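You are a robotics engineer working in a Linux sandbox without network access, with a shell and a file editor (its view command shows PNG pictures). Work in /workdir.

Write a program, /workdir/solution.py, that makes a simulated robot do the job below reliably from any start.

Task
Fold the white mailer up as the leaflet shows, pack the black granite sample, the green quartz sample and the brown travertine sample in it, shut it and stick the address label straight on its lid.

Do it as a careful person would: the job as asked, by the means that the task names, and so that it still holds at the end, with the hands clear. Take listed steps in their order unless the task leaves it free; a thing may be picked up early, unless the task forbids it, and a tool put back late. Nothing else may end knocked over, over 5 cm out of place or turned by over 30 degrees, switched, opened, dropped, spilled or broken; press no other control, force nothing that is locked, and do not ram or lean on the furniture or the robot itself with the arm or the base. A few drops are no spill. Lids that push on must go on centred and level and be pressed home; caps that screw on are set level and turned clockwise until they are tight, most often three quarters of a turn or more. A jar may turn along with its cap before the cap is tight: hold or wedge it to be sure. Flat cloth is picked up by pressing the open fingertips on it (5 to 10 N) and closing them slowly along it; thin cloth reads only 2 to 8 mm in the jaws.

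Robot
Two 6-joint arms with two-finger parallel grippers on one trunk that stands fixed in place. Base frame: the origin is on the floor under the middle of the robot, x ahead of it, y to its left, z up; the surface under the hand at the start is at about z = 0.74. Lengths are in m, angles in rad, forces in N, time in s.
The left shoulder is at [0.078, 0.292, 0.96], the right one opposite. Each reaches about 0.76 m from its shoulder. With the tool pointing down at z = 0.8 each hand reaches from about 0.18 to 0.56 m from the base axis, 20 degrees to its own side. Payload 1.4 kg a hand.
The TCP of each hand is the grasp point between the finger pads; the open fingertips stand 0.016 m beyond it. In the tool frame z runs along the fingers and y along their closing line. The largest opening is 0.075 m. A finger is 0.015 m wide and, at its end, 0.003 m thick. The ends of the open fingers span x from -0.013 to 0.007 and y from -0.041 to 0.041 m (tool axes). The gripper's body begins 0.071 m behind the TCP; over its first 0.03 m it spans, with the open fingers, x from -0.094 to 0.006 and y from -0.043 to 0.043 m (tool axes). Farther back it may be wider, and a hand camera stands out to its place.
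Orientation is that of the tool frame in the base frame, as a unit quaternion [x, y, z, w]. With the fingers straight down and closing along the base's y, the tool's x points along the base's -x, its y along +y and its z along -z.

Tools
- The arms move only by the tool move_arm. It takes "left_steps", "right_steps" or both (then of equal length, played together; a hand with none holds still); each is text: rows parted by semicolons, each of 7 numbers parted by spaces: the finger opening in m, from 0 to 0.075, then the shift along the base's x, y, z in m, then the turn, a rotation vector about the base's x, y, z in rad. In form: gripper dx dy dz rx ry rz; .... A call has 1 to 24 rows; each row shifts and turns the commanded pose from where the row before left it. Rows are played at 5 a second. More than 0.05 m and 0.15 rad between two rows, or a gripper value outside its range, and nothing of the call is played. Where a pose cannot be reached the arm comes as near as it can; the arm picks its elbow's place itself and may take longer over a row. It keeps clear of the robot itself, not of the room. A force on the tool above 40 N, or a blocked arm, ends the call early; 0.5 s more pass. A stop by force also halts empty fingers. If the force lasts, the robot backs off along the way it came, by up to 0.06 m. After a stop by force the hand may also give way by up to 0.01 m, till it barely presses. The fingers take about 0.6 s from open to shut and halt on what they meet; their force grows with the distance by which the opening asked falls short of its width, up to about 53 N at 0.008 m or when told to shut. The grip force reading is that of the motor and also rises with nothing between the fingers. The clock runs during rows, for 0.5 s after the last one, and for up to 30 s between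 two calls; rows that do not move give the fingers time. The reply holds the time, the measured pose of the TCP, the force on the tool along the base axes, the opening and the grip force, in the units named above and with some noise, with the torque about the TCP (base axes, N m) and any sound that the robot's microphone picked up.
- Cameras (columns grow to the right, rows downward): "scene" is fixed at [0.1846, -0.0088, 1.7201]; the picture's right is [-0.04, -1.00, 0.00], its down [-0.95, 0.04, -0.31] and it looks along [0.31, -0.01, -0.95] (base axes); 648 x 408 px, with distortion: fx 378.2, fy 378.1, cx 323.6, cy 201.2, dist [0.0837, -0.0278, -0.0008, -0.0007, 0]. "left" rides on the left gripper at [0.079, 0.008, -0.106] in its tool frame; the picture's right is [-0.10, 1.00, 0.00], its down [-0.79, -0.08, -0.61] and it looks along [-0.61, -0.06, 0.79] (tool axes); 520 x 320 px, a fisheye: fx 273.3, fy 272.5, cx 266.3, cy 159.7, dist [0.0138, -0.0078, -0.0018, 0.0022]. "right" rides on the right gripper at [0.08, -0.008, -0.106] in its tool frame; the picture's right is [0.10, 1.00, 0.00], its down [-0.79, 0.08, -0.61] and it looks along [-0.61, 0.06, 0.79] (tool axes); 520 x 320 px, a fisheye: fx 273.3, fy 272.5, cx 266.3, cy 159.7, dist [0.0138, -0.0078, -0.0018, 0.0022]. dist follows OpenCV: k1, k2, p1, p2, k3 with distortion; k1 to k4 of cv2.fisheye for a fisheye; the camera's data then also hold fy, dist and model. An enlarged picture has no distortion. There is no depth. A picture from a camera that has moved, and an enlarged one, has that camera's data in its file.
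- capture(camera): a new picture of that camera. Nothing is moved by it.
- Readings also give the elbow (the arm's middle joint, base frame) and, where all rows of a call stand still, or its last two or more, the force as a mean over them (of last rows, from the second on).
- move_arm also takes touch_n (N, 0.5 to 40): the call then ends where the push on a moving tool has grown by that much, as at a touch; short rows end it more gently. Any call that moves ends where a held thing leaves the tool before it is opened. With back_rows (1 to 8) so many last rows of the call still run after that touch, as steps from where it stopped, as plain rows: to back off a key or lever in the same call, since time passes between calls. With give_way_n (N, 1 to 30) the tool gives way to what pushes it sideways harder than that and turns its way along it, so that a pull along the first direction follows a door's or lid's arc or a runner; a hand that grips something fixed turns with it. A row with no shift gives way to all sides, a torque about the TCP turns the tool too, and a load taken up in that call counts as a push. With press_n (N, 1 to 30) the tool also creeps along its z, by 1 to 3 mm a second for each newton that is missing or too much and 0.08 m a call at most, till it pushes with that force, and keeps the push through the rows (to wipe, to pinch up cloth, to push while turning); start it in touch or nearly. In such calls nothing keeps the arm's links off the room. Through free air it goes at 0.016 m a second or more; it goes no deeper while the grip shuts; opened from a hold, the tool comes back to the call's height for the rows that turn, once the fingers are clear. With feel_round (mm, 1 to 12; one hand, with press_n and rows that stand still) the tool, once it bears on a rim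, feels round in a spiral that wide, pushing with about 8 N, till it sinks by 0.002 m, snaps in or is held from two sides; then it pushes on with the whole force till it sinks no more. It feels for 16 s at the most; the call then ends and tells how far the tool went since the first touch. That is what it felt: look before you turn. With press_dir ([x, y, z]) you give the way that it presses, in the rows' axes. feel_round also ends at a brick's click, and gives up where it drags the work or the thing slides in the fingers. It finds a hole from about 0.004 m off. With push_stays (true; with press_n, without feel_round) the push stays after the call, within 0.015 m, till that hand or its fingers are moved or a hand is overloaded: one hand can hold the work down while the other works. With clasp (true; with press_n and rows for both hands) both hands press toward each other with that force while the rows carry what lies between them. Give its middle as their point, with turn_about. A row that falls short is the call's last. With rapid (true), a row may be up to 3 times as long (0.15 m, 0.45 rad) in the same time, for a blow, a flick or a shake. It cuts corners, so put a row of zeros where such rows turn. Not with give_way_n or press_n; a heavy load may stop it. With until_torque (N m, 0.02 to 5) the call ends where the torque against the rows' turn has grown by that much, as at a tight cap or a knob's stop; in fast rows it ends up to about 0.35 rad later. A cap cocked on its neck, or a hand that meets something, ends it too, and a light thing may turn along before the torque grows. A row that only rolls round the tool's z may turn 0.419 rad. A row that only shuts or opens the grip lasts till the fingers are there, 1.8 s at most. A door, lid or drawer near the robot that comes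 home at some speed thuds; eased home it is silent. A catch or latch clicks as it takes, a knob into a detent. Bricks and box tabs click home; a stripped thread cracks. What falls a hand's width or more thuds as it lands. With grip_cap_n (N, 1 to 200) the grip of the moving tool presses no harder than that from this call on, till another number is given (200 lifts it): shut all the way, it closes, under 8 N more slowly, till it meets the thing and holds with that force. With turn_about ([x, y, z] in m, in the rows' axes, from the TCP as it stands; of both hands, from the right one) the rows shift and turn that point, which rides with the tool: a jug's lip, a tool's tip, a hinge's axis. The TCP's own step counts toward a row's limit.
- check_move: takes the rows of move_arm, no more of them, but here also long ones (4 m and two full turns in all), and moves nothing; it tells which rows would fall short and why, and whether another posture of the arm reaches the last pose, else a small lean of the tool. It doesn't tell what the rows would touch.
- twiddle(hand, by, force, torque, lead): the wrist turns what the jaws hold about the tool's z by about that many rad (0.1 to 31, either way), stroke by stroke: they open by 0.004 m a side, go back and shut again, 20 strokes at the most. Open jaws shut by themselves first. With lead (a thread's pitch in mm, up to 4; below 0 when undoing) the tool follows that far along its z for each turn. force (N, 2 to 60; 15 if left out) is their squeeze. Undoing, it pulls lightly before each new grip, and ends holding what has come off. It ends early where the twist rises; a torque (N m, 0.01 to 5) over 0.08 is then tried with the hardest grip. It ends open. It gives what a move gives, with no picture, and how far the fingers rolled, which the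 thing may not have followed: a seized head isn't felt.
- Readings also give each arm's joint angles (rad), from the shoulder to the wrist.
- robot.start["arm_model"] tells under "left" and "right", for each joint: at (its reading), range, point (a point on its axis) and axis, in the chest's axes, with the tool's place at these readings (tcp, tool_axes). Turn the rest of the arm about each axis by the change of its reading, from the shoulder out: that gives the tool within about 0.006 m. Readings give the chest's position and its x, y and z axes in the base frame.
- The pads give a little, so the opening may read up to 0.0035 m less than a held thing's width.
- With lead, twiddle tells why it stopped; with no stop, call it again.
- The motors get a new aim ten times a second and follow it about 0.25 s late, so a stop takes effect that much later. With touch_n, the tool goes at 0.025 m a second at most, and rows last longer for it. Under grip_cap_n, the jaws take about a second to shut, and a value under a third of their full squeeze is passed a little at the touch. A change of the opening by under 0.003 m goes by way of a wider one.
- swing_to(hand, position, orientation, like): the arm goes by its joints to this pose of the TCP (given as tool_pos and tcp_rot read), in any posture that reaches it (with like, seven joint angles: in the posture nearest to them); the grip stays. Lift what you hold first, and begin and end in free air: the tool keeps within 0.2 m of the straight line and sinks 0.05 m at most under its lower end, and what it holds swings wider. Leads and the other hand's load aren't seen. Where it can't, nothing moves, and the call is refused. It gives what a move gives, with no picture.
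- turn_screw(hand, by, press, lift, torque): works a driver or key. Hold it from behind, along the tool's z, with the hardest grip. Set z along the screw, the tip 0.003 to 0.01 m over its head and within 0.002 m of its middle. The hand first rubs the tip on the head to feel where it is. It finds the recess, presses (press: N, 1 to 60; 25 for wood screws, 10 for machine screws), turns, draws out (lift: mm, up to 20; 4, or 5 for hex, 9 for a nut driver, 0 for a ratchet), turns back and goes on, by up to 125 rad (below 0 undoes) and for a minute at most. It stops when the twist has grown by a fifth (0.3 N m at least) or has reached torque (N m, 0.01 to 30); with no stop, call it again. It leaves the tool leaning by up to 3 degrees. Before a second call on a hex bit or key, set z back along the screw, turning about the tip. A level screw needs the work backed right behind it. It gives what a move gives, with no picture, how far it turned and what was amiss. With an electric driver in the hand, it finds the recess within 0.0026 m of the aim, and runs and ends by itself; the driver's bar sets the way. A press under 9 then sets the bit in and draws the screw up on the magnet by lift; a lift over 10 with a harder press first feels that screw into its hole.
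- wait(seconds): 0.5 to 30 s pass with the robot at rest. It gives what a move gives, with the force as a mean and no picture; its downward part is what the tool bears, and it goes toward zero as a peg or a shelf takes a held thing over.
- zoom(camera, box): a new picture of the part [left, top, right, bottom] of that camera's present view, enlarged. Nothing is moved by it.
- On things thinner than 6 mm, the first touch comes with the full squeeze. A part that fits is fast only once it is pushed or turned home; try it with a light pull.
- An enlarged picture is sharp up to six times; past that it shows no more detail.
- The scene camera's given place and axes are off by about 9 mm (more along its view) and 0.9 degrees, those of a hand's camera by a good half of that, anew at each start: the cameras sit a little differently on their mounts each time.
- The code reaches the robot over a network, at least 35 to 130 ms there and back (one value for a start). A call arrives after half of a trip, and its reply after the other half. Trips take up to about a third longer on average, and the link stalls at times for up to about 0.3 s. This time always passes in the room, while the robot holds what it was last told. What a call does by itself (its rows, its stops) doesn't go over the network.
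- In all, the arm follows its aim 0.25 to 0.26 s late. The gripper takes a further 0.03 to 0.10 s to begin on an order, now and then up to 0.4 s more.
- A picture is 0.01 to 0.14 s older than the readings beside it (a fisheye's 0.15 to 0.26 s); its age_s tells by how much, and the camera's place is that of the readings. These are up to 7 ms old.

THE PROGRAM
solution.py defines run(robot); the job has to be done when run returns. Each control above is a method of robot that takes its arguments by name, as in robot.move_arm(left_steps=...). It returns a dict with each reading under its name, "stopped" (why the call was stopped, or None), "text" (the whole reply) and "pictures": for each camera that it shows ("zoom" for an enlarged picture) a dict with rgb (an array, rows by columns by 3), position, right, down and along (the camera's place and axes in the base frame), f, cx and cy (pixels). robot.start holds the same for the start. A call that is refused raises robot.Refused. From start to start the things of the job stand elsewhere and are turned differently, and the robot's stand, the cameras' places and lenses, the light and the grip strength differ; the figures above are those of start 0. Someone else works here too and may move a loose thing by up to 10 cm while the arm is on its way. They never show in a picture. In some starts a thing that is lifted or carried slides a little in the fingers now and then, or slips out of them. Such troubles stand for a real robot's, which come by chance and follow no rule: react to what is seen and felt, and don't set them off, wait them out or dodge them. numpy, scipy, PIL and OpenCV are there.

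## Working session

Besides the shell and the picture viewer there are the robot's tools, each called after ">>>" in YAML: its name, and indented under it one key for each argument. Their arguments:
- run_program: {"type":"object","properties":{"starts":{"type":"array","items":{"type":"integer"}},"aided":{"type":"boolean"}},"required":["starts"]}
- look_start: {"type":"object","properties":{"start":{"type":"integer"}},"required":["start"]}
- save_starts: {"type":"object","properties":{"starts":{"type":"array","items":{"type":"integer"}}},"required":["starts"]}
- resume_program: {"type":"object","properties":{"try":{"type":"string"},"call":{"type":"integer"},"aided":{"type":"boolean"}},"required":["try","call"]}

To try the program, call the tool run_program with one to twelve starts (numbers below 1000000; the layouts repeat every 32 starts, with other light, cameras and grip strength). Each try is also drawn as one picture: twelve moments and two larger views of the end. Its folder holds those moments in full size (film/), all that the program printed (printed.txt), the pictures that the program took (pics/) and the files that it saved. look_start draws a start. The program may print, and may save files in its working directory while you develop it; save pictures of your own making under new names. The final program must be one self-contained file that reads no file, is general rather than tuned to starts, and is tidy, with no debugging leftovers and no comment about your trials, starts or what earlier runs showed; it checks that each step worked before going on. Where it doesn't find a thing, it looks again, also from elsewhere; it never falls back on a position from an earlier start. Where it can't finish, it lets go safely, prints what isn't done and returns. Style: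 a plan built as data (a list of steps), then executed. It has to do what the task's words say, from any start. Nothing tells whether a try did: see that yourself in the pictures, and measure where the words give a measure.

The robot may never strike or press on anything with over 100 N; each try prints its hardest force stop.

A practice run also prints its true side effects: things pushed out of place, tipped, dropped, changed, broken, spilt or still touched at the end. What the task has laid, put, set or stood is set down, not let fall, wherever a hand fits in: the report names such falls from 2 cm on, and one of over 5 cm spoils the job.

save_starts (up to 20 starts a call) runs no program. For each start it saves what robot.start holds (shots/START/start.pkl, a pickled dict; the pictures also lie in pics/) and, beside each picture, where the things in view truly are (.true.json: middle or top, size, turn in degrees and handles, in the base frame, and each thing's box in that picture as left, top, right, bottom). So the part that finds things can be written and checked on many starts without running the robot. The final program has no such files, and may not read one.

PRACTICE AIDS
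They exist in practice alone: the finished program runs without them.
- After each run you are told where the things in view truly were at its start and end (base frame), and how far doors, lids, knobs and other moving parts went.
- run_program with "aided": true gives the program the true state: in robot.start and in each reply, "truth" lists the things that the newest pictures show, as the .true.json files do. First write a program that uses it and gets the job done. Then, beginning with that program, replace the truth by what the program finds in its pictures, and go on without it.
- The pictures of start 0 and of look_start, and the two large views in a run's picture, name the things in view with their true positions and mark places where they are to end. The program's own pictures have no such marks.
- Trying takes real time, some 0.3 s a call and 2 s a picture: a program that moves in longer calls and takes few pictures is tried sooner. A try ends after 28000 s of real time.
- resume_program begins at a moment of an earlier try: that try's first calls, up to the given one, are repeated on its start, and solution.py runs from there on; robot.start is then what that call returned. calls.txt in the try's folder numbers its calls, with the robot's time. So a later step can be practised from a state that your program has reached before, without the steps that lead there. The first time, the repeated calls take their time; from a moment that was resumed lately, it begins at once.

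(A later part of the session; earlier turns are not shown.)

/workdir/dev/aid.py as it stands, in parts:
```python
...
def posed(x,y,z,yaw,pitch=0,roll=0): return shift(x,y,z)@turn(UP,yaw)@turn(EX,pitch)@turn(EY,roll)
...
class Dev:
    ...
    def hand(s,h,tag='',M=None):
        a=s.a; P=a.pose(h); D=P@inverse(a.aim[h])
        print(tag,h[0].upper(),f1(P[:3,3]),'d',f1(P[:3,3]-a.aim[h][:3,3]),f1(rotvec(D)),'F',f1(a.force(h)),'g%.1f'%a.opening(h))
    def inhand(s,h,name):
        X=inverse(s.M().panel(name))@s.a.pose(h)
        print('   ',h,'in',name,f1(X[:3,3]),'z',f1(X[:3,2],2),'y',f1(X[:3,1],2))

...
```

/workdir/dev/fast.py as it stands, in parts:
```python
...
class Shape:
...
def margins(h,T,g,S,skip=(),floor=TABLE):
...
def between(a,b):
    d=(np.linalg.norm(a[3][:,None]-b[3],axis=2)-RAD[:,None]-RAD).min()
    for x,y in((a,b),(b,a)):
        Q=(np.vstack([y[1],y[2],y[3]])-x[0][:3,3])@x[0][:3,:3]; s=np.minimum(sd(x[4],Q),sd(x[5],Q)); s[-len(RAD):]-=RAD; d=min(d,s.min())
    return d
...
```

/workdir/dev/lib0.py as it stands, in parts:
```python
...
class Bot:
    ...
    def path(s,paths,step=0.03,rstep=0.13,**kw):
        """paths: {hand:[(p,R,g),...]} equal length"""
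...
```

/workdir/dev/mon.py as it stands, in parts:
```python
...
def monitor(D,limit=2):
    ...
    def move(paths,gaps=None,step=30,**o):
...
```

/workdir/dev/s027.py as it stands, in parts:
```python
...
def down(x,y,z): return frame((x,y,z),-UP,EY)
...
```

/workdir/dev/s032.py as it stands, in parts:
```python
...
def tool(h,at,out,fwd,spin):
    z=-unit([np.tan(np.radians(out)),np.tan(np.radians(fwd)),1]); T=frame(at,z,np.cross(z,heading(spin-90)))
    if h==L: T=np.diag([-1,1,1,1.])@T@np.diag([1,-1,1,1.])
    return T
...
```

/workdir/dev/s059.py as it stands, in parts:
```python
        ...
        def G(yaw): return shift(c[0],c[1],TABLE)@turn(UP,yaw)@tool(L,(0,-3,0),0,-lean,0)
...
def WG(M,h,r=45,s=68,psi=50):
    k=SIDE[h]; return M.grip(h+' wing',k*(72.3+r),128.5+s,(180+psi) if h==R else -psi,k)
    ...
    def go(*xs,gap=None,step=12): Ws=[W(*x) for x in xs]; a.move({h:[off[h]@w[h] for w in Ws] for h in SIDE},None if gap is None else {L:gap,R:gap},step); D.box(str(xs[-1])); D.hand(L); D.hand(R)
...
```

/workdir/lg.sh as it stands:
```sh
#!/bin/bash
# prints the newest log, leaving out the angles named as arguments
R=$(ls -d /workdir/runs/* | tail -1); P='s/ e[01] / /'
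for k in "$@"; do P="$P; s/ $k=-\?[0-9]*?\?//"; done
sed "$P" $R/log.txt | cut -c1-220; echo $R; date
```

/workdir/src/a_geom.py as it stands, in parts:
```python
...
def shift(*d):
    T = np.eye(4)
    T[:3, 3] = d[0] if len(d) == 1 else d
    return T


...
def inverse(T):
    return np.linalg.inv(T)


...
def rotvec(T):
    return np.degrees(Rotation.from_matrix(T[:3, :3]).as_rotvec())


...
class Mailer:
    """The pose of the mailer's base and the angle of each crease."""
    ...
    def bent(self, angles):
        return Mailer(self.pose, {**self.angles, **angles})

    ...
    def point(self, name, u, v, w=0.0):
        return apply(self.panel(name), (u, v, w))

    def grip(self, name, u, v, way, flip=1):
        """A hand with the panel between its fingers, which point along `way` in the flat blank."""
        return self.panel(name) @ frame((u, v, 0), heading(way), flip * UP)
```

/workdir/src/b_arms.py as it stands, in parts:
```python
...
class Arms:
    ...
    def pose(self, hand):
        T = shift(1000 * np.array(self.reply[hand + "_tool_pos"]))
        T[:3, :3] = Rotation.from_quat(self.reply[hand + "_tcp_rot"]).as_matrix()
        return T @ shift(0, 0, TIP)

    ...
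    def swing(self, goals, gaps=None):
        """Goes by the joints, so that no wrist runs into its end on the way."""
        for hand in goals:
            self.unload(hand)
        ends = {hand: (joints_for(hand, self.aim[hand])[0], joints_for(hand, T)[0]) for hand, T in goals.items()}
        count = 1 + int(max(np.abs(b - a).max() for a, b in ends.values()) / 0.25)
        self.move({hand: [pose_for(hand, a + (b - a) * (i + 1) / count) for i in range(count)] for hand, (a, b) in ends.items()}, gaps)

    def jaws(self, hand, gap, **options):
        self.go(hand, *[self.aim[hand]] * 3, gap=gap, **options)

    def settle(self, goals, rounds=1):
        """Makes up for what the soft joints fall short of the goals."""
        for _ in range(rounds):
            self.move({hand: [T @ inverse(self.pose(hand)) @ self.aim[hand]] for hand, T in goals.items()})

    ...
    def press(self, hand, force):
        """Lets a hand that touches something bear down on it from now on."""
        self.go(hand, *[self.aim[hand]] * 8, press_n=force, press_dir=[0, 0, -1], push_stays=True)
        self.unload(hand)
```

>>> resume_program:
  try: "058_start12"
  call: 249
  aided: true

```text
start 12: the program ran to its end; ended at 557 s after 52 calls; force stops 0; side effects: sample box right dust is still touched; sample box left dust is still touched; picture: runs/061_start12/film.png
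truly, at the start (base frame, m): white mailer middle [0.388, -0.075, 0.741], turned -77.0 degrees; black granite sample middle [0.343, 0.238, 0.748], turned 100.0 degrees; white mailer inside top [0.392, -0.074, 0.743], turned -77.0 degrees; green quartz sample middle [0.49, 0.26, 0.748], turned -29.0 degrees; brown travertine sample middle [0.6, 0.201, 0.748], turned 55.0 degrees; address label middle [0.621, -0.328, 0.8], turned -96.0 degrees; white mailer front wall middle [0.299, -0.095, 0.741], turned to -0.0 degrees (shut 90.0, open 0.0); white mailer left inner wall middle [0.342, 0.122, 0.741], turned to 0.0 degrees (shut 90.0, open 0.0); white mailer left wall top middle [0.351, 0.083, 0.741], turned to 0.0 degrees (shut 90.0, open 0.0); white mailer right front ear middle [0.323, -0.197, 0.741], turned to -0.0 degrees (shut 90.0, open 0.0); white mailer left front ear middle [0.277, 0.006, 0.741], turned to -0.0 degrees (shut 90.0, open 0.0); white mailer left outer wall middle [0.361, 0.043, 0.741], turned to -0.0 degrees (shut 90.0, open 0.0); white mailer right outer wall middle [0.415, -0.193, 0.741], turned to -0.0 degrees (shut 90.0, open 0.0); white mailer left back ear middle [0.452, 0.047, 0.741], turned to 0.0 degrees (shut 90.0, open 0.0); white mailer back wall middle [0.477, -0.054, 0.741], turned to -0.0 degrees (shut 90.0, open 0.0); white mailer right wall top middle [0.424, -0.233, 0.741], turned to 0.0 degrees (shut 90.0, open 0.0)
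truly, at the end (base frame, m): white mailer middle [0.422, -0.066, 0.742], turned -92.0 degrees; black granite sample middle [0.426, -0.06, 0.751], turned 88.0 degrees; white mailer inside top [0.426, -0.066, 0.743], turned -92.0 degrees; green quartz sample middle [0.426, -0.062, 0.767], turned -92.0 degrees; brown travertine sample middle [0.431, -0.063, 0.783], turned 88.0 degrees; address label middle [0.621, -0.328, 0.8], turned -96.0 degrees; white mailer left lid wing middle [0.457, 0.007, 0.869], turned to 87.0 degrees (shut 90.0, open 0.0); white mailer right lid wing middle [0.452, -0.139, 0.869], turned to 89.7 degrees (shut 90.0, open 0.0); white mailer left wall top middle [0.425, 0.014, 0.817], turned to 92.9 degrees (shut 90.0, open 0.0); white mailer right wall top middle [0.42, -0.146, 0.817], turned to 88.2 degrees (shut 90.0, open 0.0); white mailer lid middle [0.482, -0.068, 0.869], turned to 0.3 degrees (shut 90.0, open 0.0); white mailer tuck flap middle [0.486, -0.068, 0.955], turned to 0.9 degrees (shut 90.0, open 0.0); white mailer right inner wall middle [0.42, -0.142, 0.78], turned to 91.3 degrees (shut 90.0, open 0.0); white mailer left inner wall middle [0.425, 0.011, 0.78], turned to 86.5 degrees (shut 90.0, open 0.0); white mailer left outer wall middle [0.425, 0.018, 0.78], turned to 89.6 degrees (shut 90.0, open 0.0); white mailer right outer wall middle [0.419, -0.149, 0.78], turned to 89.6 degrees (shut 90.0, open 0.0)
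truly, parts that move: white mailer front wall turns from 90 (shut) to 0 (open) degrees: -0 at the start, -0 to 85.2 on the way, 85.2 at the end; white mailer left inner wall turns from 90 (shut) to 0 (open) degrees: 0 at the start, 0 to 86.5 on the way, 86.5 at the end; white mailer left wall top turns from 90 (shut) to 0 (open) degrees: 0 at the start, 0 to 92.9 on the way, 92.9 at the end; white mailer right front ear turns from 90 (shut) to 0 (open) degrees: -0 at the start, -0 to 89.4 on the way, 89.4 at the end; white mailer left front ear turns from 90 (shut) to 0 (open) degrees: -0 at the start, -0 to 89.5 on the way, 89.5 at the end; white mailer left outer wall turns from 90 (shut) to 0 (open) degrees: -0 at the start, -0 to 89.6 on the way, 89.6 at the end; white mailer right outer wall turns from 90 (shut) to 0 (open) degrees: -0 at the start, -0 to 89.6 on the way, 89.6 at the end; white mailer left back ear turns from 90 (shut) to 0 (open) degrees: 0 at the start, 0 to 89.5 on the way, 89.5 at the end
```

```bash
cd /workdir; ./lg.sh RBE RFE RI RO RT LBE LFE LI LO LT | grep -v chest
```

```text
off (-1 -0 0) (325 173 740)
table at (-1 -2 5)
grip L (324 171 746) d (-0 0 -1) (-0 0 -0) F (-1 0 -0) g44.3
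up L (323 172 864) d (-1 1 -2) (0 1 -0) F (-0 0 -3) g44.3
set at (-0 1 2)
   stone t=492 (415 -65 742) (-93 0 0) back=88? flap=1 front=85 LW=-1 lid=-1
(-5 3 10) 87.0 0
off (-1 1 -2) (489 257 740)
table at (-1 -0 5)
grip L (488 257 746) d (-0 0 -1) (-0 -0 0) F (2 -1 -0) g44.6
up L (487 258 866) d (-1 1 -2) (-0 0 0) F (0 -0 -3) g44.6
set at (0 -1 2)
   stone t=517 (415 -65 742) (-93 0 0) back=88? flap=1 front=85 LW=-1 lid=-1
(-4 4 26) -93.0 0
off (-2 1 -3) (598 203 740)
table at (-1 -1 6)
grip L (597 202 747) d (0 0 -1) (-0 -0 0) F (1 -0 -0) g44.6
up L (595 203 864) d (-2 1 -4) (0 0 0) F (-0 -2 -2) g44.6
set at (3 -2 3)
   stone t=541 (415 -65 742) (-93 0 0) back=88? flap=1 front=85 LW=-1 lid=-1
(-3 8 42) 87.0 0
   (0, 0) t=548 (415 -65 742) (-93 0 0) back=88? flap=1 front=85? LW=-1 lid=-1
 L (481 48 886) d (-0 -1 2) (-0 -0 -0) F (0 0 1) g36.5
 R (468 -185 885) d (-1 -1 1) (0 0 0) F (-0 -1 1) g35.9
   (0, 0) t=549 (414 -65 742) (-92 0 0) back=88? flap=1? front=85? lid=-2 RW=4
 L (480 48 885) d (-0 -0 1) (-0 0 -0) F (2 -0 2) g2.2
 R (471 -185 884) d (2 -1 1) (0 -1 1) F (1 0 2) g2.2
    left in left wing (-116 198 0) z (0.65 -0.76 -0.02) y (0.01 0.03 -1.00)
    right in right wing (118 197 -3) z (-0.65 -0.76 0.00) y (0.06 -0.05 1.00)
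   (45, 0) t=553 (417 -66 742) (-92 0 0) back=88? flap=1? front=85? LW=42 lid=1 RW=48
 L (450 36 888) d (2 -1 4) (-1 -1 -1) F (1 1 5) g1.9
 R (444 -170 889) d (6 -0 4) (-1 -2 2) F (1 -1 4) g2.2
TROUBLE stopped in row 16 (left hand): the arm was blocked (arm near the other arm); the commanded pose is now the measured one
left_joint angles: [0.77, 0.445, 0.0, 1.676, 0.452, 1.976, 0.572]
right_joint angles: [0.522, 0.15, 0.0, 2.075, 0.295, 1.902, 0.384]
 L (437 3 890) d (0 0 0) (-0 0 0) F (1 -1 2) g1.9
 R (432 -137 891) d (0 0 0) (-0 -0 -0) F (0 1 3) g1.9
   end t=557 (422 -66 742) (-92 0 0) back=88? flap=1 front=85? LW=87 RW=90
  File "solution.py", line 9, in run
    wings(D); D.r.capture(camera='scene')
    ~~~~~^^^
  File "/workdir/dev/s059.py", line 24, in wings
    go((15,0),(30,0),(45,0)); go((60,0),(75,0),(93,0)); go((93,6,-2),(93,12,-3)); go((93,20,-3),(93,28,-3)); go((91,la,-3))
                              ~~^^^^^^^^^^^^^^^^^^^^^^

/workdir/runs/061_start12
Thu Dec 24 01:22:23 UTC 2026
```

```bash
cd /workdir
cat > solution.py <<'E'
import sys; sys.path.insert(0,'/workdir/dev')
from s059 import *
import pickle
def check(a,goals):
    rows={}
    for h,T in goals.items():
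        A,B=(X@shift(0,0,-TIP) for X in (a.aim[h],T)); rows[h+'_steps']=' '.join('%.6f'%x for x in (0.02,*(B-A)[:3,3]/1000,*np.radians(rotvec(B@inverse(A)))))
    return a.robot.check_move(**rows)['text']
@guarded
def run(D):
    a=D.a; a.gap={L:20,R:20}
    a.go(L,a.aim[L]@shift(0,0,-60)); 
    base={L:tool(R,(400,150,900),0,0,0),R:tool(R,(400,-150,900),0,0,0)}
    a.swing({h:posed(400,0,900,-90)@tool(h,(150,0,0),0,-40,0) for h in SIDE})
    print(check(a,{h:posed(400,0,900,-90)@tool(h,(100,0,0),0,-40,0) for h in SIDE}))
    print(check(a,{h:posed(400,0,900,-90)@tool(h,(30,0,0),0,-40,0) for h in SIDE}))
    import time
    out=[]
    for ol,orr in (((0,-40,0),(0,-40,0)),((0,-75,0),(0,-75,0)),((0,0,0),(0,0,0)),((15,-40,0),(15,-40,0)),((40,-20,0),(40,-20,0)),((0,-40,0),(0,-70,0)),((45,0,90),(45,0,90)),((20,0,90),(20,0,90)),((20,0,-60),(20,0,-60)),((0,-40,0),(30,-10,0))):
        lo,hi=0,150
        for i in range(7):
            u=(lo+hi)/2; G={L:posed(400,0,900,-90)@tool(L,(u,0,0),*ol),R:posed(400,0,900,-90)@tool(R,(u,0,0),*orr)}; t=check(a,G)
            if 'other arm' in t: lo=u
            else: hi=u
        print(ol,orr,'u %.0f'%hi,'model %.0f'%between(*[margins(h,G[h],20,None)[1] for h in SIDE]),t[:100].replace('\n',' ')); out.append(G)
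    pickle.dump(out,open('guard.pkl','wb'))
E
tail -12 runs/061_start12/calls.txt | tr '\n' ';'
```

```text
290 534.1 s move_arm;291 535.5 s move_arm;292 537.2 s move_arm;293 538.6 s move_arm;294 541.4 s move_arm;295 541.5 s capture;296 545.0 s move_arm;297 545.8 s move_arm;298 547.6 s move_arm;299 549.2 s move_arm;300 552.9 s move_arm;301 556.7 s move_arm;
```

>>> resume_program:
  try: "061_start12"
  call: 294

```text
start 12: the program ran to its end; ended at 552 s after 74 calls; force stops 0; side effects: none; picture: runs/062_start12/film.png
truly, at the start (base frame, m): white mailer middle [0.388, -0.075, 0.741], turned -77.0 degrees; black granite sample middle [0.343, 0.238, 0.748], turned 100.0 degrees; white mailer inside top [0.392, -0.074, 0.743], turned -77.0 degrees; green quartz sample middle [0.49, 0.26, 0.748], turned -29.0 degrees; brown travertine sample middle [0.6, 0.201, 0.748], turned 55.0 degrees; address label middle [0.621, -0.328, 0.8], turned -96.0 degrees; white mailer front wall middle [0.299, -0.095, 0.741], turned to -0.0 degrees (shut 90.0, open 0.0); white mailer left inner wall middle [0.342, 0.122, 0.741], turned to 0.0 degrees (shut 90.0, open 0.0); white mailer left wall top middle [0.351, 0.083, 0.741], turned to 0.0 degrees (shut 90.0, open 0.0); white mailer right front ear middle [0.323, -0.197, 0.741], turned to -0.0 degrees (shut 90.0, open 0.0); white mailer left front ear middle [0.277, 0.006, 0.741], turned to -0.0 degrees (shut 90.0, open 0.0); white mailer left outer wall middle [0.361, 0.043, 0.741], turned to -0.0 degrees (shut 90.0, open 0.0); white mailer right outer wall middle [0.415, -0.193, 0.741], turned to -0.0 degrees (shut 90.0, open 0.0); white mailer left back ear middle [0.452, 0.047, 0.741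], turned to 0.0 degrees (shut 90.0, open 0.0); white mailer back wall middle [0.477, -0.054, 0.741], turned to -0.0 degrees (shut 90.0, open 0.0); white mailer right wall top middle [0.424, -0.233, 0.741], turned to 0.0 degrees (shut 90.0, open 0.0)
truly, at the end (base frame, m): white mailer middle [0.415, -0.065, 0.741], turned -93.0 degrees; black granite sample middle [0.418, -0.059, 0.751], turned 87.0 degrees; white mailer inside top [0.419, -0.065, 0.743], turned -93.0 degrees; green quartz sample middle [0.419, -0.061, 0.767], turned -93.0 degrees; brown travertine sample middle [0.423, -0.062, 0.783], turned 87.0 degrees; address label middle [0.621, -0.328, 0.8], turned -96.0 degrees; white mailer right lid wing middle [0.469, -0.167, 0.868], turned to -0.5 degrees (shut 90.0, open 0.0); white mailer right wall top middle [0.411, -0.145, 0.817], turned to 88.2 degrees (shut 90.0, open 0.0); white mailer lid middle [0.474, -0.068, 0.869], turned to -0.8 degrees (shut 90.0, open 0.0); white mailer right front ear middle [0.378, -0.143, 0.779], turned to 89.4 degrees (shut 90.0, open 0.0); white mailer right inner wall middle [0.411, -0.141, 0.78], turned to 91.3 degrees (shut 90.0, open 0.0); white mailer right outer wall middle [0.41, -0.148, 0.779], turned to 89.6 degrees (shut 90.0, open 0.0); white mailer tuck flap middle [0.478, -0.068, 0.955], turned to 0.9 degrees (shut 90.0, open 0.0); white mailer right back ear middle [0.442, -0.146, 0.778], turned to 89.5 degrees (shut 90.0, open 0.0); white mailer left lid wing middle [0.48, 0.032, 0.868], turned to -1.3 degrees (shut 90.0, open 0.0); white mailer front wall middle [0.358, -0.061, 0.779], turned to 85.2 degrees (shut 90.0, open 0.0)
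truly, parts that move: white mailer front wall turns from 90 (shut) to 0 (open) degrees: -0 at the start, -0 to 85.2 on the way, 85.2 at the end; white mailer left inner wall turns from 90 (shut) to 0 (open) degrees: 0 at the start, 0 to 86.5 on the way, 86.5 at the end; white mailer left wall top turns from 90 (shut) to 0 (open) degrees: 0 at the start, 0 to 92.9 on the way, 92.9 at the end; white mailer right front ear turns from 90 (shut) to 0 (open) degrees: -0 at the start, -0 to 89.4 on the way, 89.4 at the end; white mailer left front ear turns from 90 (shut) to 0 (open) degrees: -0 at the start, -0 to 89.5 on the way, 89.5 at the end; white mailer left outer wall turns from 90 (shut) to 0 (open) degrees: -0 at the start, -0 to 89.6 on the way, 89.6 at the end; white mailer right outer wall turns from 90 (shut) to 0 (open) degrees: -0 at the start, -0 to 89.6 on the way, 89.6 at the end; white mailer left back ear turns from 90 (shut) to 0 (open) degrees: 0 at the start, 0 to 89.5 on the way, 89.5 at the end
```

```bash
cd /workdir; ./lg.sh
```

```text
every row is in reach
every row is in reach
(0, -40, 0) (0, -40, 0) u 76 model 38 every row is in reach
(0, -75, 0) (0, -75, 0) u 59 model 18 left hand would fall short: row 1 (row 1: the arm would meet the other arm; short by 0.005 m and 0.0
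(0, 0, 0) (0, 0, 0) u 71 model 32 every row is in reach
(15, -40, 0) (15, -40, 0) u 29 model -0 every row is in reach
(40, -20, 0) (40, -20, 0) u 1 model 8 every row is in reach
(0, -40, 0) (0, -70, 0) u 39 model -10 every row is in reach
(45, 0, 90) (45, 0, 90) u 1 model -4 every row is in reach
(20, 0, 90) (20, 0, 90) u 49 model -11 left hand would fall short: row 1 (row 1: the arm would meet the other arm; short by 0.005 m and 0.0
(20, 0, -60) (20, 0, -60) u 1 model -2 every row is in reach
(0, -40, 0) (30, -10, 0) u 5 model -8 left hand would fall short: row 1 (row 1: the arm would meet the other arm; short by 0.003 m and 0.0
/workdir/runs/062_start12
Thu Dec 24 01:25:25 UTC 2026
```

```bash
cd /workdir; cat > solution.py <<'E'
import sys; sys.path.insert(0,'/workdir/dev')
from s059 import *
def check(a,goals):
    rows={}
    for h,T in goals.items():
        A,B=(X@shift(0,0,-TIP) for X in (a.aim[h],T)); rows[h+'_steps']=' '.join('%.6f'%x for x in (0.003,*(B-A)[:3,3]/1000,*np.radians(rotvec(B@inverse(A)))))
    return a.robot.check_move(**rows)['text']
@guarded
def run(D):
    a=D.a; a.gap={L:20,R:20}
    a.swing({h:posed(330,-60,900,-90)@tool(h,(150,0,0),0,-40,0) for h in SIDE})
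    A={'front':88,'back':89,'right front ear':90,'right back ear':90,'left front ear':90,'left back ear':90,'right outer':90,'right top':90,'right inner':90,'left outer':90,'left top':90,'left inner':90}
    for B in (posed(420,-64,741.5,-92),posed(430,0,741.5,-90)):
      for pl,pr in ((55,35),(35,55),(55,42),(42,55),(40,40)):
        o=[]
        for la in (0,14,30):
            for th in (88,91,94,97,100):
                m=Mailer(B,{**A,'left wing':th,'right wing':th,'lid':la}); G={L:WG(m,L,47,69,pl),R:WG(m,R,47,69,pr)}; t=check(a,G)
                if 'every row' not in t: break
            else: th=103
            S=Shape(B,{**m.angles}); mm=[margins(h,G[h],3,S,(h+' wing',)) for h in SIDE]; k=min(((v,k) for x in mm for k,v in x[0].items()))
            o.append('%d:%d %s btw%.0f %s%.0f'%(la,th-3,'' if 'other arm' in t or 'every' in t else t[30:80],between(mm[0][1],mm[1][1]),k[1],k[0]))
        print(pl,pr,' | '.join(o))
E
```

```text
(no output)
```

>>> resume_program:
  try: "061_start12"
  call: 294

```text
start 12: the program ran to its end; ended at 557 s after 129 calls; force stops 0; side effects: none; picture: runs/063_start12/film.png
truly, at the start (base frame, m): white mailer middle [0.388, -0.075, 0.741], turned -77.0 degrees; black granite sample middle [0.343, 0.238, 0.748], turned 100.0 degrees; white mailer inside top [0.392, -0.074, 0.743], turned -77.0 degrees; green quartz sample middle [0.49, 0.26, 0.748], turned -29.0 degrees; brown travertine sample middle [0.6, 0.201, 0.748], turned 55.0 degrees; address label middle [0.621, -0.328, 0.8], turned -96.0 degrees; white mailer front wall middle [0.299, -0.095, 0.741], turned to -0.0 degrees (shut 90.0, open 0.0); white mailer left inner wall middle [0.342, 0.122, 0.741], turned to 0.0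 degrees (shut 90.0, open 0.0); white mailer left wall top middle [0.351, 0.083, 0.741], turned to 0.0 degrees (shut 90.0, open 0.0); white mailer right front ear middle [0.323, -0.197, 0.741], turned to -0.0 degrees (shut 90.0, open 0.0); white mailer left front ear middle [0.277, 0.006, 0.741], turned to -0.0 degrees (shut 90.0, open 0.0); white mailer left outer wall middle [0.361, 0.043, 0.741], turned to -0.0 degrees (shut 90.0, open 0.0); white mailer right outer wall middle [0.415, -0.193, 0.741], turned to -0.0 degrees (shut 90.0, open 0.0); white mailer left back ear middle [0.452, 0.047, 0.741], turned to 0.0 degrees (shut 90.0, open 0.0); white mailer back wall middle [0.477, -0.054, 0.741], turned to -0.0 degrees (shut 90.0, open 0.0); white mailer right wall top middle [0.424, -0.233, 0.741], turned to 0.0 degrees (shut 90.0, open 0.0)
truly, at the end (base frame, m): white mailer middle [0.415, -0.065, 0.741], turned -93.0 degrees; black granite sample middle [0.418, -0.059, 0.751], turned 87.0 degrees; green quartz sample middle [0.419, -0.061, 0.767], turned -93.0 degrees; brown travertine sample middle [0.423, -0.062, 0.783], turned 87.0 degrees; address label middle [0.621, -0.328, 0.8], turned -96.0 degrees; white mailer right wall top middle [0.411, -0.145, 0.817], turned to 88.2 degrees (shut 90.0, open 0.0); white mailer left wall top middle [0.419, 0.016, 0.816], turned to 92.9 degrees (shut 90.0, open 0.0); white mailer right front ear middle [0.378, -0.143, 0.779], turned to 89.4 degrees (shut 90.0, open 0.0); white mailer right lid wing middle [0.469, -0.167, 0.868], turned to -0.5 degrees (shut 90.0, open 0.0); white mailer left front ear middle [0.386, 0.017, 0.779], turned to 89.5 degrees (shut 90.0, open 0.0); white mailer right outer wall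 middle [0.41, -0.148, 0.779], turned to 89.6 degrees (shut 90.0, open 0.0); white mailer right inner wall middle [0.411, -0.141, 0.78], turned to 91.3 degrees (shut 90.0, open 0.0); white mailer left lid wing middle [0.48, 0.032, 0.868], turned to -1.3 degrees (shut 90.0, open 0.0); white mailer left outer wall middle [0.419, 0.019, 0.779], turned to 89.6 degrees (shut 90.0, open 0.0); white mailer left inner wall middle [0.419, 0.012, 0.779], turned to 86.5 degrees (shut 90.0, open 0.0); white mailer front wall middle [0.358, -0.061, 0.779], turned to 85.2 degrees (shut 90.0, open 0.0)
truly, parts that move: white mailer front wall turns from 90 (shut) to 0 (open) degrees: -0 at the start, -0 to 85.2 on the way, 85.2 at the end; white mailer left inner wall turns from 90 (shut) to 0 (open) degrees: 0 at the start, 0 to 86.5 on the way, 86.5 at the end; white mailer left wall top turns from 90 (shut) to 0 (open) degrees: 0 at the start, 0 to 92.9 on the way, 92.9 at the end; white mailer right front ear turns from 90 (shut) to 0 (open) degrees: -0 at the start, -0 to 89.4 on the way, 89.4 at the end; white mailer left front ear turns from 90 (shut) to 0 (open) degrees: -0 at the start, -0 to 89.5 on the way, 89.5 at the end; white mailer left outer wall turns from 90 (shut) to 0 (open) degrees: -0 at the start, -0 to 89.6 on the way, 89.6 at the end; white mailer right outer wall turns from 90 (shut) to 0 (open) degrees: -0 at the start, -0 to 89.6 on the way, 89.6 at the end; white mailer left back ear turns from 90 (shut) to 0 (open) degrees: 0 at the start, 0 to 0 on the way, 0 at the end
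```

```bash
cd /workdir; ./lg.sh
```

```text
55 35 0:97  btw11 body7 | 14:97  btw11 body7 | 30:85 ow 1 (row 1: joint 4 at its end (1 is at the shoul btw38 joint-9
35 55 0:97  btw9 body7 | 14:100  btw11 body7 | 30:100  btw19 body7
55 42 0:94  btw9 body8 | 14:94  btw10 body8 | 30:94  btw18 body8
42 55 0:94  btw13 body8 | 14:94  btw13 body8 | 30:97  btw6 body7
40 40 0:91  btw11 body35 | 14:94  btw-4 joint30 | 30:94  btw12 joint17
55 35 0:97  btw12 body7 | 14:97  btw14 body7 | 30:100  btw19 body7
35 55 0:97  btw12 body7 | 14:97  btw14 body7 | 30:100  btw19 body7
55 42 0:94  btw11 body8 | 14:94  btw12 body8 | 30:97  btw6 body7
42 55 0:97  btw-2 body7 | 14:94  btw12 body8 | 30:97  btw6 body7
40 40 0:88  btw30 body38 | 14:91  btw16 body35 | 30:94  btw13 joint23
/workdir/runs/063_start12
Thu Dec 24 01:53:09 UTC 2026
```

```bash
cd /workdir
cat > dev/s064.py <<'E'
import sys; sys.path.insert(0,'/workdir/dev')
from s059 import *
BOXED={'front':85,'back':88,'right front ear':90,'right back ear':90,'left front ear':90,'left back ear':90,'right outer':90,'right top':88,'right inner':92,'left outer':90,'left top':93,'left inner':86}
PSI={L:35,R:54}
def wings(D,la=30):
    a=D.a; M=D.M()
    def W(th,lid,dz=0): m=M.bent({'left wing':th,'right wing':th,'lid':lid}); return {h:shift(0,0,dz)@WG(m,h,47,69,PSI[h]) for h in SIDE}
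    S=W(0,0); a.swing({h:S[h]@shift(0,0,-70) for h in SIDE},{L:36,R:36}); a.settle({h:S[h]@shift(0,0,-70) for h in SIDE}); off={h:shift((a.aim[h]-S[h]@shift(0,0,-70))[:3,3]) for h in SIDE}
    def go(*xs,gap=None,step=12): Ws=[W(*x) for x in xs]; a.move({h:[off[h]@w[h] for w in Ws] for h in SIDE},None if gap is None else {L:gap,R:gap},step); D.box(str(xs[-1])); D.hand(L); D.hand(R)
    go((0,0)); go((0,0),(0,0),(0,0),gap=0)
    go((15,0,-2),(30,0,-4),(45,0,-4),(60,0,-4),(75,0,-4),(94,0,-4)); go((94,6,-4),(94,12,-4)); go((94,20,-4)); go((92,la,-4))
def twist(D,la=28,peak=62):
    a=D.a; M=D.M()
    def G(f): return M.bent({'lid':la,'flap':f}).grip('flap',38,233+25,270,1)
    a.jaws(R,24); a.go(R,a.aim[R]@shift(0,0,-50)); a.go(R,shift(-30,-40,30)@a.aim[R]); D.box('R off')
    S=G(0)@shift(0,0,-70); a.swing({R:S},{R:40}); a.settle({R:S}); off=shift((a.aim[R]-S)[:3,3]); a.go(R,off@G(0)); a.jaws(R,0); D.box('flap gripped'); D.inhand(R,'flap')
    a.jaws(L,24); a.go(L,a.aim[L]@shift(0,0,-50)); a.go(L,shift(0,120,30)@a.aim[L]); D.box('L off')
    for fs in ((10,20,30),(40,50,peak)):
        a.go(R,*[shift(0,0,-3)@off@G(f) for f in fs],step=12); D.box('twist'); D.hand(R)
    D.r.wait(seconds=5); a.go(R,*[off@G(f) for f in (50,40,30)],step=12); a.jaws(R,30); a.go(R,a.aim[R]@shift(0,0,-70)); D.box('twisted')
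def tuck(D):
    a=D.a; M=D.M()
    def F(la,f,r,tilt,w=5): return M.pose@tool(R,Mailer(np.eye(4),{**M.angles,'lid':la,'flap':f}).point('flap',28,233+r,-w),15,-tilt,0)
    def T(la,w=5): return M.pose@tool(L,Mailer(np.eye(4),{**M.angles,'lid':la}).point('lid',35,128.5+80,-w),40,-10,0)
    S=F(20,15,45,15,25); a.go(R,shift(0,0,60)@a.aim[R]); a.swing({R:S},{R:0}); a.settle({R:S}); off=shift((a.aim[R]-S)[:3,3]); D.box('over flap')
    for x in ((25,30,48,15),(30,50,54,22),(33,70,54,30),(36,90,54,40),(38,105,54,48),(40,118,54,55)):
        a.go(R,off@F(*x),step=8); D.box(str(x))
    D.hand(R); S=T(30,25); a.swing({L:shift(0,0,50)@S},{L:0}); a.go(L,S); a.settle({L:S}); ol=shift((a.aim[L]-S)[:3,3]); D.box('over lid')
    for x in ((45,120,52,55),(52,118,45,55),(58,114,36,55),(64,110,27,55)):
        a.move({R:[off@F(*x)],L:[ol@T(x[0])]},step=6); D.box(str(x))
    a.go(R,a.aim[R]@shift(0,0,-60)); D.box('R out')
    a.go(L,ol@T(72),ol@T(80),ol@T(86),step=8); D.box('86'); D.hand(L); a.go(L,ol@T(100),touch_n=9); D.box('touch'); D.hand(L); a.press(L,14); D.box('pressed'); D.r.wait(seconds=8)
    a.go(L,shift(0,0,60)@a.aim[L],step=6); D.box('off'); D.r.wait(seconds=5); D.box('later')
E
cat > solution.py <<'E'
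import sys; sys.path.insert(0,'/workdir/dev')
from s064 import *
@guarded
def run(D):
    a=D.a; D.T.M=M=Mailer(posed(415,-65,741.5,-93),BOXED); a.gap[L]=56; a.gap[R]=30; monitor(D)
    D.skip={h:(h+' wing','flap') for h in SIDE}
    wings(D); D.r.capture(camera='scene'); twist(D); D.r.capture(camera='scene'); D.skip[L]=('lid',); tuck(D); a.swing({L:down(300,300,950),R:down(300,-330,950)}); D.r.capture(camera='scene')
E
```

```text
(no output)
```

>>> resume_program:
  try: "061_start12"
  call: 294
  aided: true

```text
start 12: the program ran to its end; ended at 649 s after 52 calls; force stops 0; side effects: none; picture: runs/064_start12/film.png
truly, at the start (base frame, m): white mailer middle [0.388, -0.075, 0.741], turned -77.0 degrees; black granite sample middle [0.343, 0.238, 0.748], turned 100.0 degrees; white mailer inside top [0.392, -0.074, 0.743], turned -77.0 degrees; green quartz sample middle [0.49, 0.26, 0.748], turned -29.0 degrees; brown travertine sample middle [0.6, 0.201, 0.748], turned 55.0 degrees; address label middle [0.621, -0.328, 0.8], turned -96.0 degrees; white mailer front wall middle [0.299, -0.095, 0.741], turned to -0.0 degrees (shut 90.0, open 0.0); white mailer left inner wall middle [0.342, 0.122, 0.741], turned to 0.0 degrees (shut 90.0, open 0.0); white mailer left wall top middle [0.351, 0.083, 0.741], turned to 0.0 degrees (shut 90.0, open 0.0); white mailer right front ear middle [0.323, -0.197, 0.741], turned to -0.0 degrees (shut 90.0, open 0.0); white mailer left front ear middle [0.277, 0.006, 0.741], turned to -0.0 degrees (shut 90.0, open 0.0); white mailer left outer wall middle [0.361, 0.043, 0.741], turned to -0.0 degrees (shut 90.0, open 0.0); white mailer right outer wall middle [0.415, -0.193, 0.741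], turned to -0.0 degrees (shut 90.0, open 0.0); white mailer left back ear middle [0.452, 0.047, 0.741], turned to 0.0 degrees (shut 90.0, open 0.0); white mailer back wall middle [0.477, -0.054, 0.741], turned to -0.0 degrees (shut 90.0, open 0.0); white mailer right wall top middle [0.424, -0.233, 0.741], turned to 0.0 degrees (shut 90.0, open 0.0)
truly, at the end (base frame, m): white mailer middle [0.459, -0.105, 0.741], turned -115.0 degrees; black granite sample middle [0.464, -0.101, 0.751], turned 65.0 degrees; white mailer inside top [0.463, -0.107, 0.743], turned -115.0 degrees; green quartz sample middle [0.464, -0.103, 0.767], turned -115.0 degrees; brown travertine sample middle [0.467, -0.106, 0.783], turned 65.0 degrees; address label middle [0.621, -0.328, 0.8], turned -96.0 degrees; white mailer right lid wing middle [0.447, -0.198, 0.864], turned to 52.1 degrees (shut 90.0, open 0.0); white mailer right wall top middle [0.426, -0.178, 0.817], turned to 88.0 degrees (shut 90.0, open 0.0); white mailer right front ear middle [0.399, -0.166, 0.777], turned to 89.5 degrees (shut 90.0, open 0.0); white mailer right outer wall middle [0.424, -0.181, 0.779], turned to 89.6 degrees (shut 90.0, open 0.0); white mailer right inner wall middle [0.427, -0.175, 0.78], turned to 91.4 degrees (shut 90.0, open 0.0); white mailer tuck flap middle [0.471, -0.111, 0.941], turned to 42.0 degrees (shut 90.0, open 0.0); white mailer lid middle [0.503, -0.126, 0.868], turned to 12.3 degrees (shut 90.0, open 0.0); white mailer front wall middle [0.411, -0.083, 0.779], turned to 91.0 degrees (shut 90.0, open 0.0); white mailer back wall middle [0.51, -0.129, 0.779], turned to 87.3 degrees (shut 90.0, open 0.0); white mailer left lid wing middle [0.522, -0.035, 0.864], turned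 to 49.8 degrees (shut 90.0, open 0.0)
truly, parts that move: white mailer front wall turns from 90 (shut) to 0 (open) degrees: -0 at the start, -0 to 91 on the way, 91 at the end; white mailer left inner wall turns from 90 (shut) to 0 (open) degrees: 0 at the start, 0 to 87.1 on the way, 87.1 at the end; white mailer left wall top turns from 90 (shut) to 0 (open) degrees: 0 at the start, 0 to 92.9 on the way, 92.3 at the end; white mailer right front ear turns from 90 (shut) to 0 (open) degrees: -0 at the start, -0 to 89.5 on the way, 89.5 at the end; white mailer left front ear turns from 90 (shut) to 0 (open) degrees: -0 at the start, -0 to 90 on the way, 89.7 at the end; white mailer left outer wall turns from 90 (shut) to 0 (open) degrees: -0 at the start, -0 to 90.3 on the way, 89.6 at the end; white mailer right outer wall turns from 90 (shut) to 0 (open) degrees: -0 at the start, -0 to 89.6 on the way, 89.6 at the end; white mailer left back ear turns from 90 (shut) to 0 (open) degrees: 0 at the start, 0 to 0 on the way, 0 at the end
```

```bash
cd /workdir; ./lg.sh RBE RFE RI RO RT LBE LFE LI LO LT
```

```text
   (0, 0) t=548 (415 -65 742) (-93 0 0) back=88? flap=1 front=85? LW=-1 lid=-1
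 L (480 51 886) d (0 -0 1) (-0 -0 -0) F (0 0 1) g36.5
 R (468 -186 886) d (0 -0 1) (0 -0 0) F (-1 -1 2) g35.9
   (0, 0) t=550 (414 -65 742) (-93 0 0) back=88? flap=1 front=85? lid=-2 RW=4
 L (479 51 886) d (-0 -0 1) (-0 0 -0) F (-2 1 0) g1.9
 R (470 -187 885) d (2 -1 1) (0 -1 1) F (2 -0 2) g2.2
   (94, 0, -4) t=557 (423 -66 748) (-90 -6 -0) back=88? flap=1 front=85? LW=93 lid=7 RW=95
 L (436 -2 890) d (6 -6 8) (-1 -2 -1) F (-1 3 4) g1.9
 R (431 -131 889) d (8 3 7) (-0 -2 2) F (-4 1 5) g2.2
   (94, 12, -4) t=559 (423 -65 744) (-90 -5 1) back=88? flap=1? front=85? LW=94 lid=17 RW=96
 L (421 -0 879) d (4 -4 7) (-1 -2 -0) F (-1 -0 5) g1.9
 R (416 -130 879) d (6 3 8) (-0 -2 1) F (-1 3 7) g2.2
   (94, 20, -4) t=560 (414 -65 746) (-97 -4 -0) back=88? flap=1? front=85? LW=94 lid=25 RW=96
 L (412 1 871) d (3 -4 8) (-1 -2 0) F (-1 -2 4) g1.9
 R (407 -130 870) d (5 3 7) (-0 -2 1) F (-1 3 6) g2.2
   (92, 30, -4) t=561 (425 -68 742) (-93 0 0) back=88? flap=1? front=85? LW=91 lid=25? RW=95
 L (403 3 857) d (2 -4 7) (-1 -1 -0) F (-0 0 7) g1.9
 R (399 -132 858) d (5 2 7) (-0 -2 0) F (2 2 -0) g2.2
      ! twist:15 R chest -8 
   R off t=565 (425 -68 742) (-93 0 0) back=88 flap=1 front=85 LW=91 lid=31 RW=87
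   flap gripped t=573 (425 -68 742) (-94 0 0) back=88? flap=-4 front=85 LW=92 lid=31 RW=87
    right in flap (40 258 -5) z (0.00 -1.00 -0.04) y (0.05 -0.04 1.00)
   L off t=577 (426 -69 742) (-95 0 0) back=88? flap=-2 front=85? LW=86 lid=29 RW=87
   twist t=580 (426 -69 742) (-95 0 0) back=88? flap=30 front=85 LW=86 lid=29 RW=86
 R (416 -108 929) d (1 -3 9) (-2 -2 -1) F (-4 -0 7) g2.2
      ! twist:19 R joint -2 
   twist t=583 (428 -70 742) (-94 0 0) back=88? flap=61 front=85 LW=86 lid=29 RW=86
 R (408 -111 916) d (-3 -6 9) (-2 -0 -2) F (-4 -3 7) g2.2
   twisted t=594 (424 -70 742) (-97 0 0) back=88? flap=34 front=85? LW=52 lid=15 RW=54
   over flap t=601 (424 -70 749) (-98 -7 0) back=88? flap=53 front=85? LW=52 lid=8 RW=53
   (25, 30, 48, 15) t=603 (424 -70 742) (-97 0 0) e-1 back=88? flap=64 front=85? LW=52 lid=10 RW=53
   (30, 50, 54, 22) t=604 (424 -70 742) (-97 0 0) back=88? flap=69 front=85 LW=52 lid=20 RW=53
   (33, 70, 54, 30) t=606 (424 -70 742) (-97 0 0) back=88? flap=86 front=85 LW=52 lid=22 RW=53
   (36, 90, 54, 40) t=607 (424 -70 742) (-97 0 0) back=88? flap=103 front=85 LW=52 lid=22 RW=52
   (38, 105, 54, 48) t=609 (424 -70 742) (-97 0 0) back=87 flap=53 front=85 LW=52? lid=16 RW=52
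   (40, 118, 54, 55) t=610 (424 -70 742) (-97 0 0) back=87 flap=53 front=85 LW=52? lid=16 RW=52
 R (390 -93 851) d (-1 -1 2) (0 0 0) F (0 -1 1) g0.0
      ! tuck:28 L fing -7 flap L body -18 flap
   over lid t=617 (458 -102 742) (-114 0 0) back=87? flap=42 front=85 LW=52 lid=12 RW=52
   (45, 120, 52, 55) t=619 (458 -102 742) (-114 0 0) back=87? flap=42 front=85 LW=52 lid=12? RW=52
   (52, 118, 45, 55) t=620 (458 -102 742) (-114 0 0) back=87? flap=42 front=85 LW=52 lid=12? RW=52?
   (58, 114, 36, 55) t=621 (458 -102 742) (-114 0 0) back=87? flap=42? front=85 LW=52 lid=12? RW=52?
   (64, 110, 27, 55) t=622 (458 -102 742) (-114 0 0) back=87? flap=42? front=85 LW=52 lid=12? RW=52?
      ! tuck:31 R chest -6 
   R out t=623 (458 -102 742) (-114 0 0) back=87? flap=42 front=85 LW=52 lid=12 RW=52?
   86 t=625 (458 -102 742) (-114 0 0) back=87? flap=42 front=85 LW=52 lid=12 RW=52?
 L (406 -33 829) d (1 -1 1) (-0 0 -0) F (-0 2 1) g0.0
   touch t=626 (458 -102 742) (-114 0 0) back=87 flap=42? front=85 LW=52 lid=12 RW=52?
 L (405 -33 810) d (1 -0 1) (-0 -0 -0) F (1 0 1) g0.0
   pressed t=628 (458 -103 742) (-114 0 0) back=87 flap=42? front=89 LW=52 lid=12 RW=52?
   off t=640 (459 -105 742) (-115 0 0) back=87? flap=42 front=91 LW=50 lid=12 RW=52?
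   later t=640 (459 -105 742) (-115 0 0) back=87? flap=42 front=91 LW=50 lid=12 RW=52?
/workdir/runs/064_start12
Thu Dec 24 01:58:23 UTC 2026
```

```bash
cd /workdir
cat >> dev/s064.py <<'E'
def twist2(D,la=28,peak=62):
    a=D.a; M=D.M(); off=shift((a.aim[R]-M.bent({'lid':la,'flap':0}).grip('flap',38,233+25,270,1))[:3,3]); print(f1(off[:3,3]))
    def G(f,la=la): return M.bent({'lid':la,'flap':f}).grip('flap',38,233+25,270,1)
    a.go(R,*[shift(0,0,-3)@off@G(0,l) for l in (36,44,52,60,66)],step=12); D.box('over-closed'); D.hand(R); D.r.wait(seconds=5)
    a.go(R,*[shift(0,0,-3)@off@G(f,l) for f,l in ((8,58),(17,50),(26,42),(36,34),(48,la),(peak,la))],step=12); D.box('twist'); D.hand(R)
    D.r.wait(seconds=5); a.go(R,*[off@G(f,l) for f,l in ((48,32),(34,38))],step=12); a.jaws(R,30); a.go(R,a.aim[R]@shift(0,0,-60)); D.box('twisted')
E
cat > solution.py <<'E'
import sys; sys.path.insert(0,'/workdir/dev')
from s064 import *
@guarded
def run(D):
    a=D.a; D.T.M=M=Mailer(posed(426,-69,741.5,-95),{**BOXED,'lid':29,'left wing':87,'right wing':87}); a.gap[L]=24; a.gap[R]=0; monitor(D)
    D.skip={h:(h+' wing','flap') for h in SIDE}
    twist2(D); D.r.capture(camera='scene'); D.skip[L]=('lid',); tuck(D); a.swing({L:down(300,300,950),R:down(300,-330,950)}); D.r.capture(camera='scene')
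E
sed -i 's/S=F(20,15,45,15,25)/S=F(33,30,45,15,25)/; s/for x in ((25,30,48,15),(30,50,54,22),(33,70,54,30),(36,90,54,40),(38,105,54,48),(40,118,54,55))/for x in ((38,40,50,15),(38,55,54,22),(38,72,54,30),(39,90,54,40),(40,105,54,48),(42,118,54,55))/' dev/s064.py
grep " 57[5-9]\." runs/064_start12/calls.txt
```

```text
313 575.4 s move_arm
314 577.0 s move_arm
```

>>> resume_program:
  try: "064_start12"
  call: 314
  aided: true

```text
start 12: the program ran to its end; ended at 655 s after 33 calls; force stops 0; side effects: none; picture: runs/065_start12/film.png
truly, at the start (base frame, m): white mailer middle [0.388, -0.075, 0.741], turned -77.0 degrees; black granite sample middle [0.343, 0.238, 0.748], turned 100.0 degrees; white mailer inside top [0.392, -0.074, 0.743], turned -77.0 degrees; green quartz sample middle [0.49, 0.26, 0.748], turned -29.0 degrees; brown travertine sample middle [0.6, 0.201, 0.748], turned 55.0 degrees; address label middle [0.621, -0.328, 0.8], turned -96.0 degrees; white mailer front wall middle [0.299, -0.095, 0.741], turned to -0.0 degrees (shut 90.0, open 0.0); white mailer left inner wall middle [0.342, 0.122, 0.741], turned to 0.0 degrees (shut 90.0, open 0.0); white mailer left wall top middle [0.351, 0.083, 0.741], turned to 0.0 degrees (shut 90.0, open 0.0); white mailer right front ear middle [0.323, -0.197, 0.741], turned to -0.0 degrees (shut 90.0, open 0.0); white mailer left front ear middle [0.277, 0.006, 0.741], turned to -0.0 degrees (shut 90.0, open 0.0); white mailer left outer wall middle [0.361, 0.043, 0.741], turned to -0.0 degrees (shut 90.0, open 0.0); white mailer right outer wall middle [0.415, -0.193, 0.741], turned to -0.0 degrees (shut 90.0, open 0.0); white mailer left back ear middle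 [0.452, 0.047, 0.741], turned to 0.0 degrees (shut 90.0, open 0.0); white mailer back wall middle [0.477, -0.054, 0.741], turned to -0.0 degrees (shut 90.0, open 0.0); white mailer right wall top middle [0.424, -0.233, 0.741], turned to 0.0 degrees (shut 90.0, open 0.0)
truly, at the end (base frame, m): white mailer middle [0.46, -0.074, 0.741], turned -95.0 degrees; black granite sample middle [0.463, -0.069, 0.751], turned 85.0 degrees; white mailer inside top [0.464, -0.075, 0.743], turned -95.0 degrees; green quartz sample middle [0.464, -0.071, 0.767], turned -95.0 degrees; brown travertine sample middle [0.466, -0.073, 0.783], turned 87.0 degrees; address label middle [0.621, -0.328, 0.8], turned -96.0 degrees; white mailer right wall top middle [0.454, -0.154, 0.817], turned to 88.1 degrees (shut 90.0, open 0.0); white mailer right front ear middle [0.42, -0.151, 0.78], turned to 89.4 degrees (shut 90.0, open 0.0); white mailer right lid wing middle [0.456, -0.147, 0.796], turned to 89.1 degrees (shut 90.0, open 0.0); white mailer right outer wall middle [0.453, -0.158, 0.779], turned to 89.6 degrees (shut 90.0, open 0.0); white mailer right inner wall middle [0.454, -0.15, 0.78], turned to 91.3 degrees (shut 90.0, open 0.0); white mailer tuck flap middle [0.38, -0.068, 0.837], turned to -2.1 degrees (shut 90.0, open 0.0); white mailer lid middle [0.465, -0.075, 0.824], turned to 83.9 degrees (shut 90.0, open 0.0); white mailer front wall middle [0.403, -0.07, 0.778], turned to 84.5 degrees (shut 90.0, open 0.0); white mailer left wall top middle [0.467, 0.006, 0.816], turned to 93.8 degrees (shut 90.0, open 0.0); white mailer left front ear middle [0.433, 0.008, 0.78], turned to 89.4 degrees (shut 90.0, open 0.0)
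truly, parts that move: white mailer front wall turns from 90 (shut) to 0 (open) degrees: -0 at the start, -0 to 85.2 on the way, 84.5 at the end; white mailer left inner wall turns from 90 (shut) to 0 (open) degrees: 0 at the start, 0 to 86.6 on the way, 85.6 at the end; white mailer left wall top turns from 90 (shut) to 0 (open) degrees: 0 at the start, 0 to 94.9 on the way, 93.8 at the end; white mailer right front ear turns from 90 (shut) to 0 (open) degrees: -0 at the start, -0 to 89.4 on the way, 89.4 at the end; white mailer left front ear turns from 90 (shut) to 0 (open) degrees: -0 at the start, -0 to 89.5 on the way, 89.4 at the end; white mailer left outer wall turns from 90 (shut) to 0 (open) degrees: -0 at the start, -0 to 89.6 on the way, 89.6 at the end; white mailer right outer wall turns from 90 (shut) to 0 (open) degrees: -0 at the start, -0 to 89.6 on the way, 89.6 at the end; white mailer left back ear turns from 90 (shut) to 0 (open) degrees: 0 at the start, 0 to 0 on the way, 0 at the end
```

```bash
cd /workdir; ./lg.sh RBE RFE RI RO RT LBE LFE LI LO LT
```

```text
(4 -2 2)
   over-closed t=580 (429 -74 742) (-97 0 0) back=88? flap=-1 front=85 LW=88 lid=68 RW=89
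 R (364 -108 877) d (-3 -5 6) (-1 -1 -1) F (-1 1 5) g2.2
      ! twist2:38 R joint -0  R body -12 flap
   twist t=590 (457 -67 742) (-93 0 0) back=88? flap=38 front=85 LW=88 lid=48 RW=88
 R (408 -106 900) d (-4 1 -10) (-2 3 1) F (-0 -1 1) g2.2
   twisted t=600 (455 -70 742) (-96 0 0) back=88? flap=17 front=85 LW=88 lid=50 RW=88
   over flap t=606 (455 -70 742) (-96 0 0) back=88? flap=17 front=85 LW=88 lid=50 RW=88
   (38, 40, 50, 15) t=608 (455 -70 742) (-97 0 0) back=88? flap=17 front=85 LW=88 lid=50 RW=88
   (38, 55, 54, 22) t=609 (455 -70 742) (-97 0 0) back=88? flap=23 front=85 LW=88 lid=52 RW=88
   (38, 72, 54, 30) t=610 (455 -70 742) (-97 0 0) back=88? flap=24 front=85 LW=88 lid=59 RW=89
   (39, 90, 54, 40) t=612 (456 -70 742) (-97 0 0) back=88? flap=23 front=85 LW=88 lid=67 RW=89
   (40, 105, 54, 48) t=614 (457 -69 742) (-96 0 0) back=88? flap=21 front=85 LW=88 lid=74 RW=89
      ! tuck:27 R fing 1 lid
   (42, 118, 54, 55) t=615 (460 -70 742) (-95 0 0) back=88? flap=20 front=85 LW=89 lid=79 RW=89
 R (416 -92 851) d (1 1 3) (1 -0 0) F (-2 -1 4) g0.0
      ! tuck:28 L joint -2 
   over lid t=622 (460 -70 742) (-95 0 0) back=88? flap=20 front=85 LW=89 lid=80 RW=89
      ! tuck:30 R fing -1 lid
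   (45, 120, 52, 55) t=624 (460 -70 742) (-95 0 0) back=88? flap=20 front=85 LW=89 lid=82 RW=89
      ! tuck:30 R fing 2 lid
   (52, 118, 45, 55) t=625 (460 -70 742) (-95 0 0) back=88? flap=20 front=85 LW=89 lid=83 RW=89
   (58, 114, 36, 55) t=626 (460 -70 742) (-95 0 0) e-1 back=88? flap=20 front=85 LW=89 lid=84 RW=89
   (64, 110, 27, 55) t=627 (460 -70 742) (-95 0 0) back=88? flap=20 front=85 LW=89 lid=84 RW=89
   R out t=628 (460 -70 742) (-95 0 0) back=88 flap=20 front=85 LW=89 lid=74 RW=89?
   86 t=630 (460 -70 742) (-95 0 0) back=88 flap=20 front=85 LW=89 lid=83 RW=89?
 L (440 -34 834) d (4 -1 4) (-1 -1 -0) F (1 0 3) g0.0
      ! tuck:32 L fing 1 LW
   touch t=632 (460 -70 742) (-95 0 0) back=88 flap=14 front=85 LW=89 lid=90 RW=89?
 L (439 -35 824) d (0 0 0) (-0 -0 -0) F (-2 1 1) g0.0
   pressed t=634 (460 -74 742) (-95 0 0) back=88 flap=4 front=85 LW=89 lid=91 RW=89
   off t=645 (460 -74 742) (-95 0 0) back=88 flap=-2 front=84 LW=89 lid=84 RW=89?
   later t=645 (460 -74 742) (-95 0 0) back=88 flap=-2 front=84 LW=89 lid=84 RW=89?
/workdir/runs/065_start12
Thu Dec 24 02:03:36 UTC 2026
```

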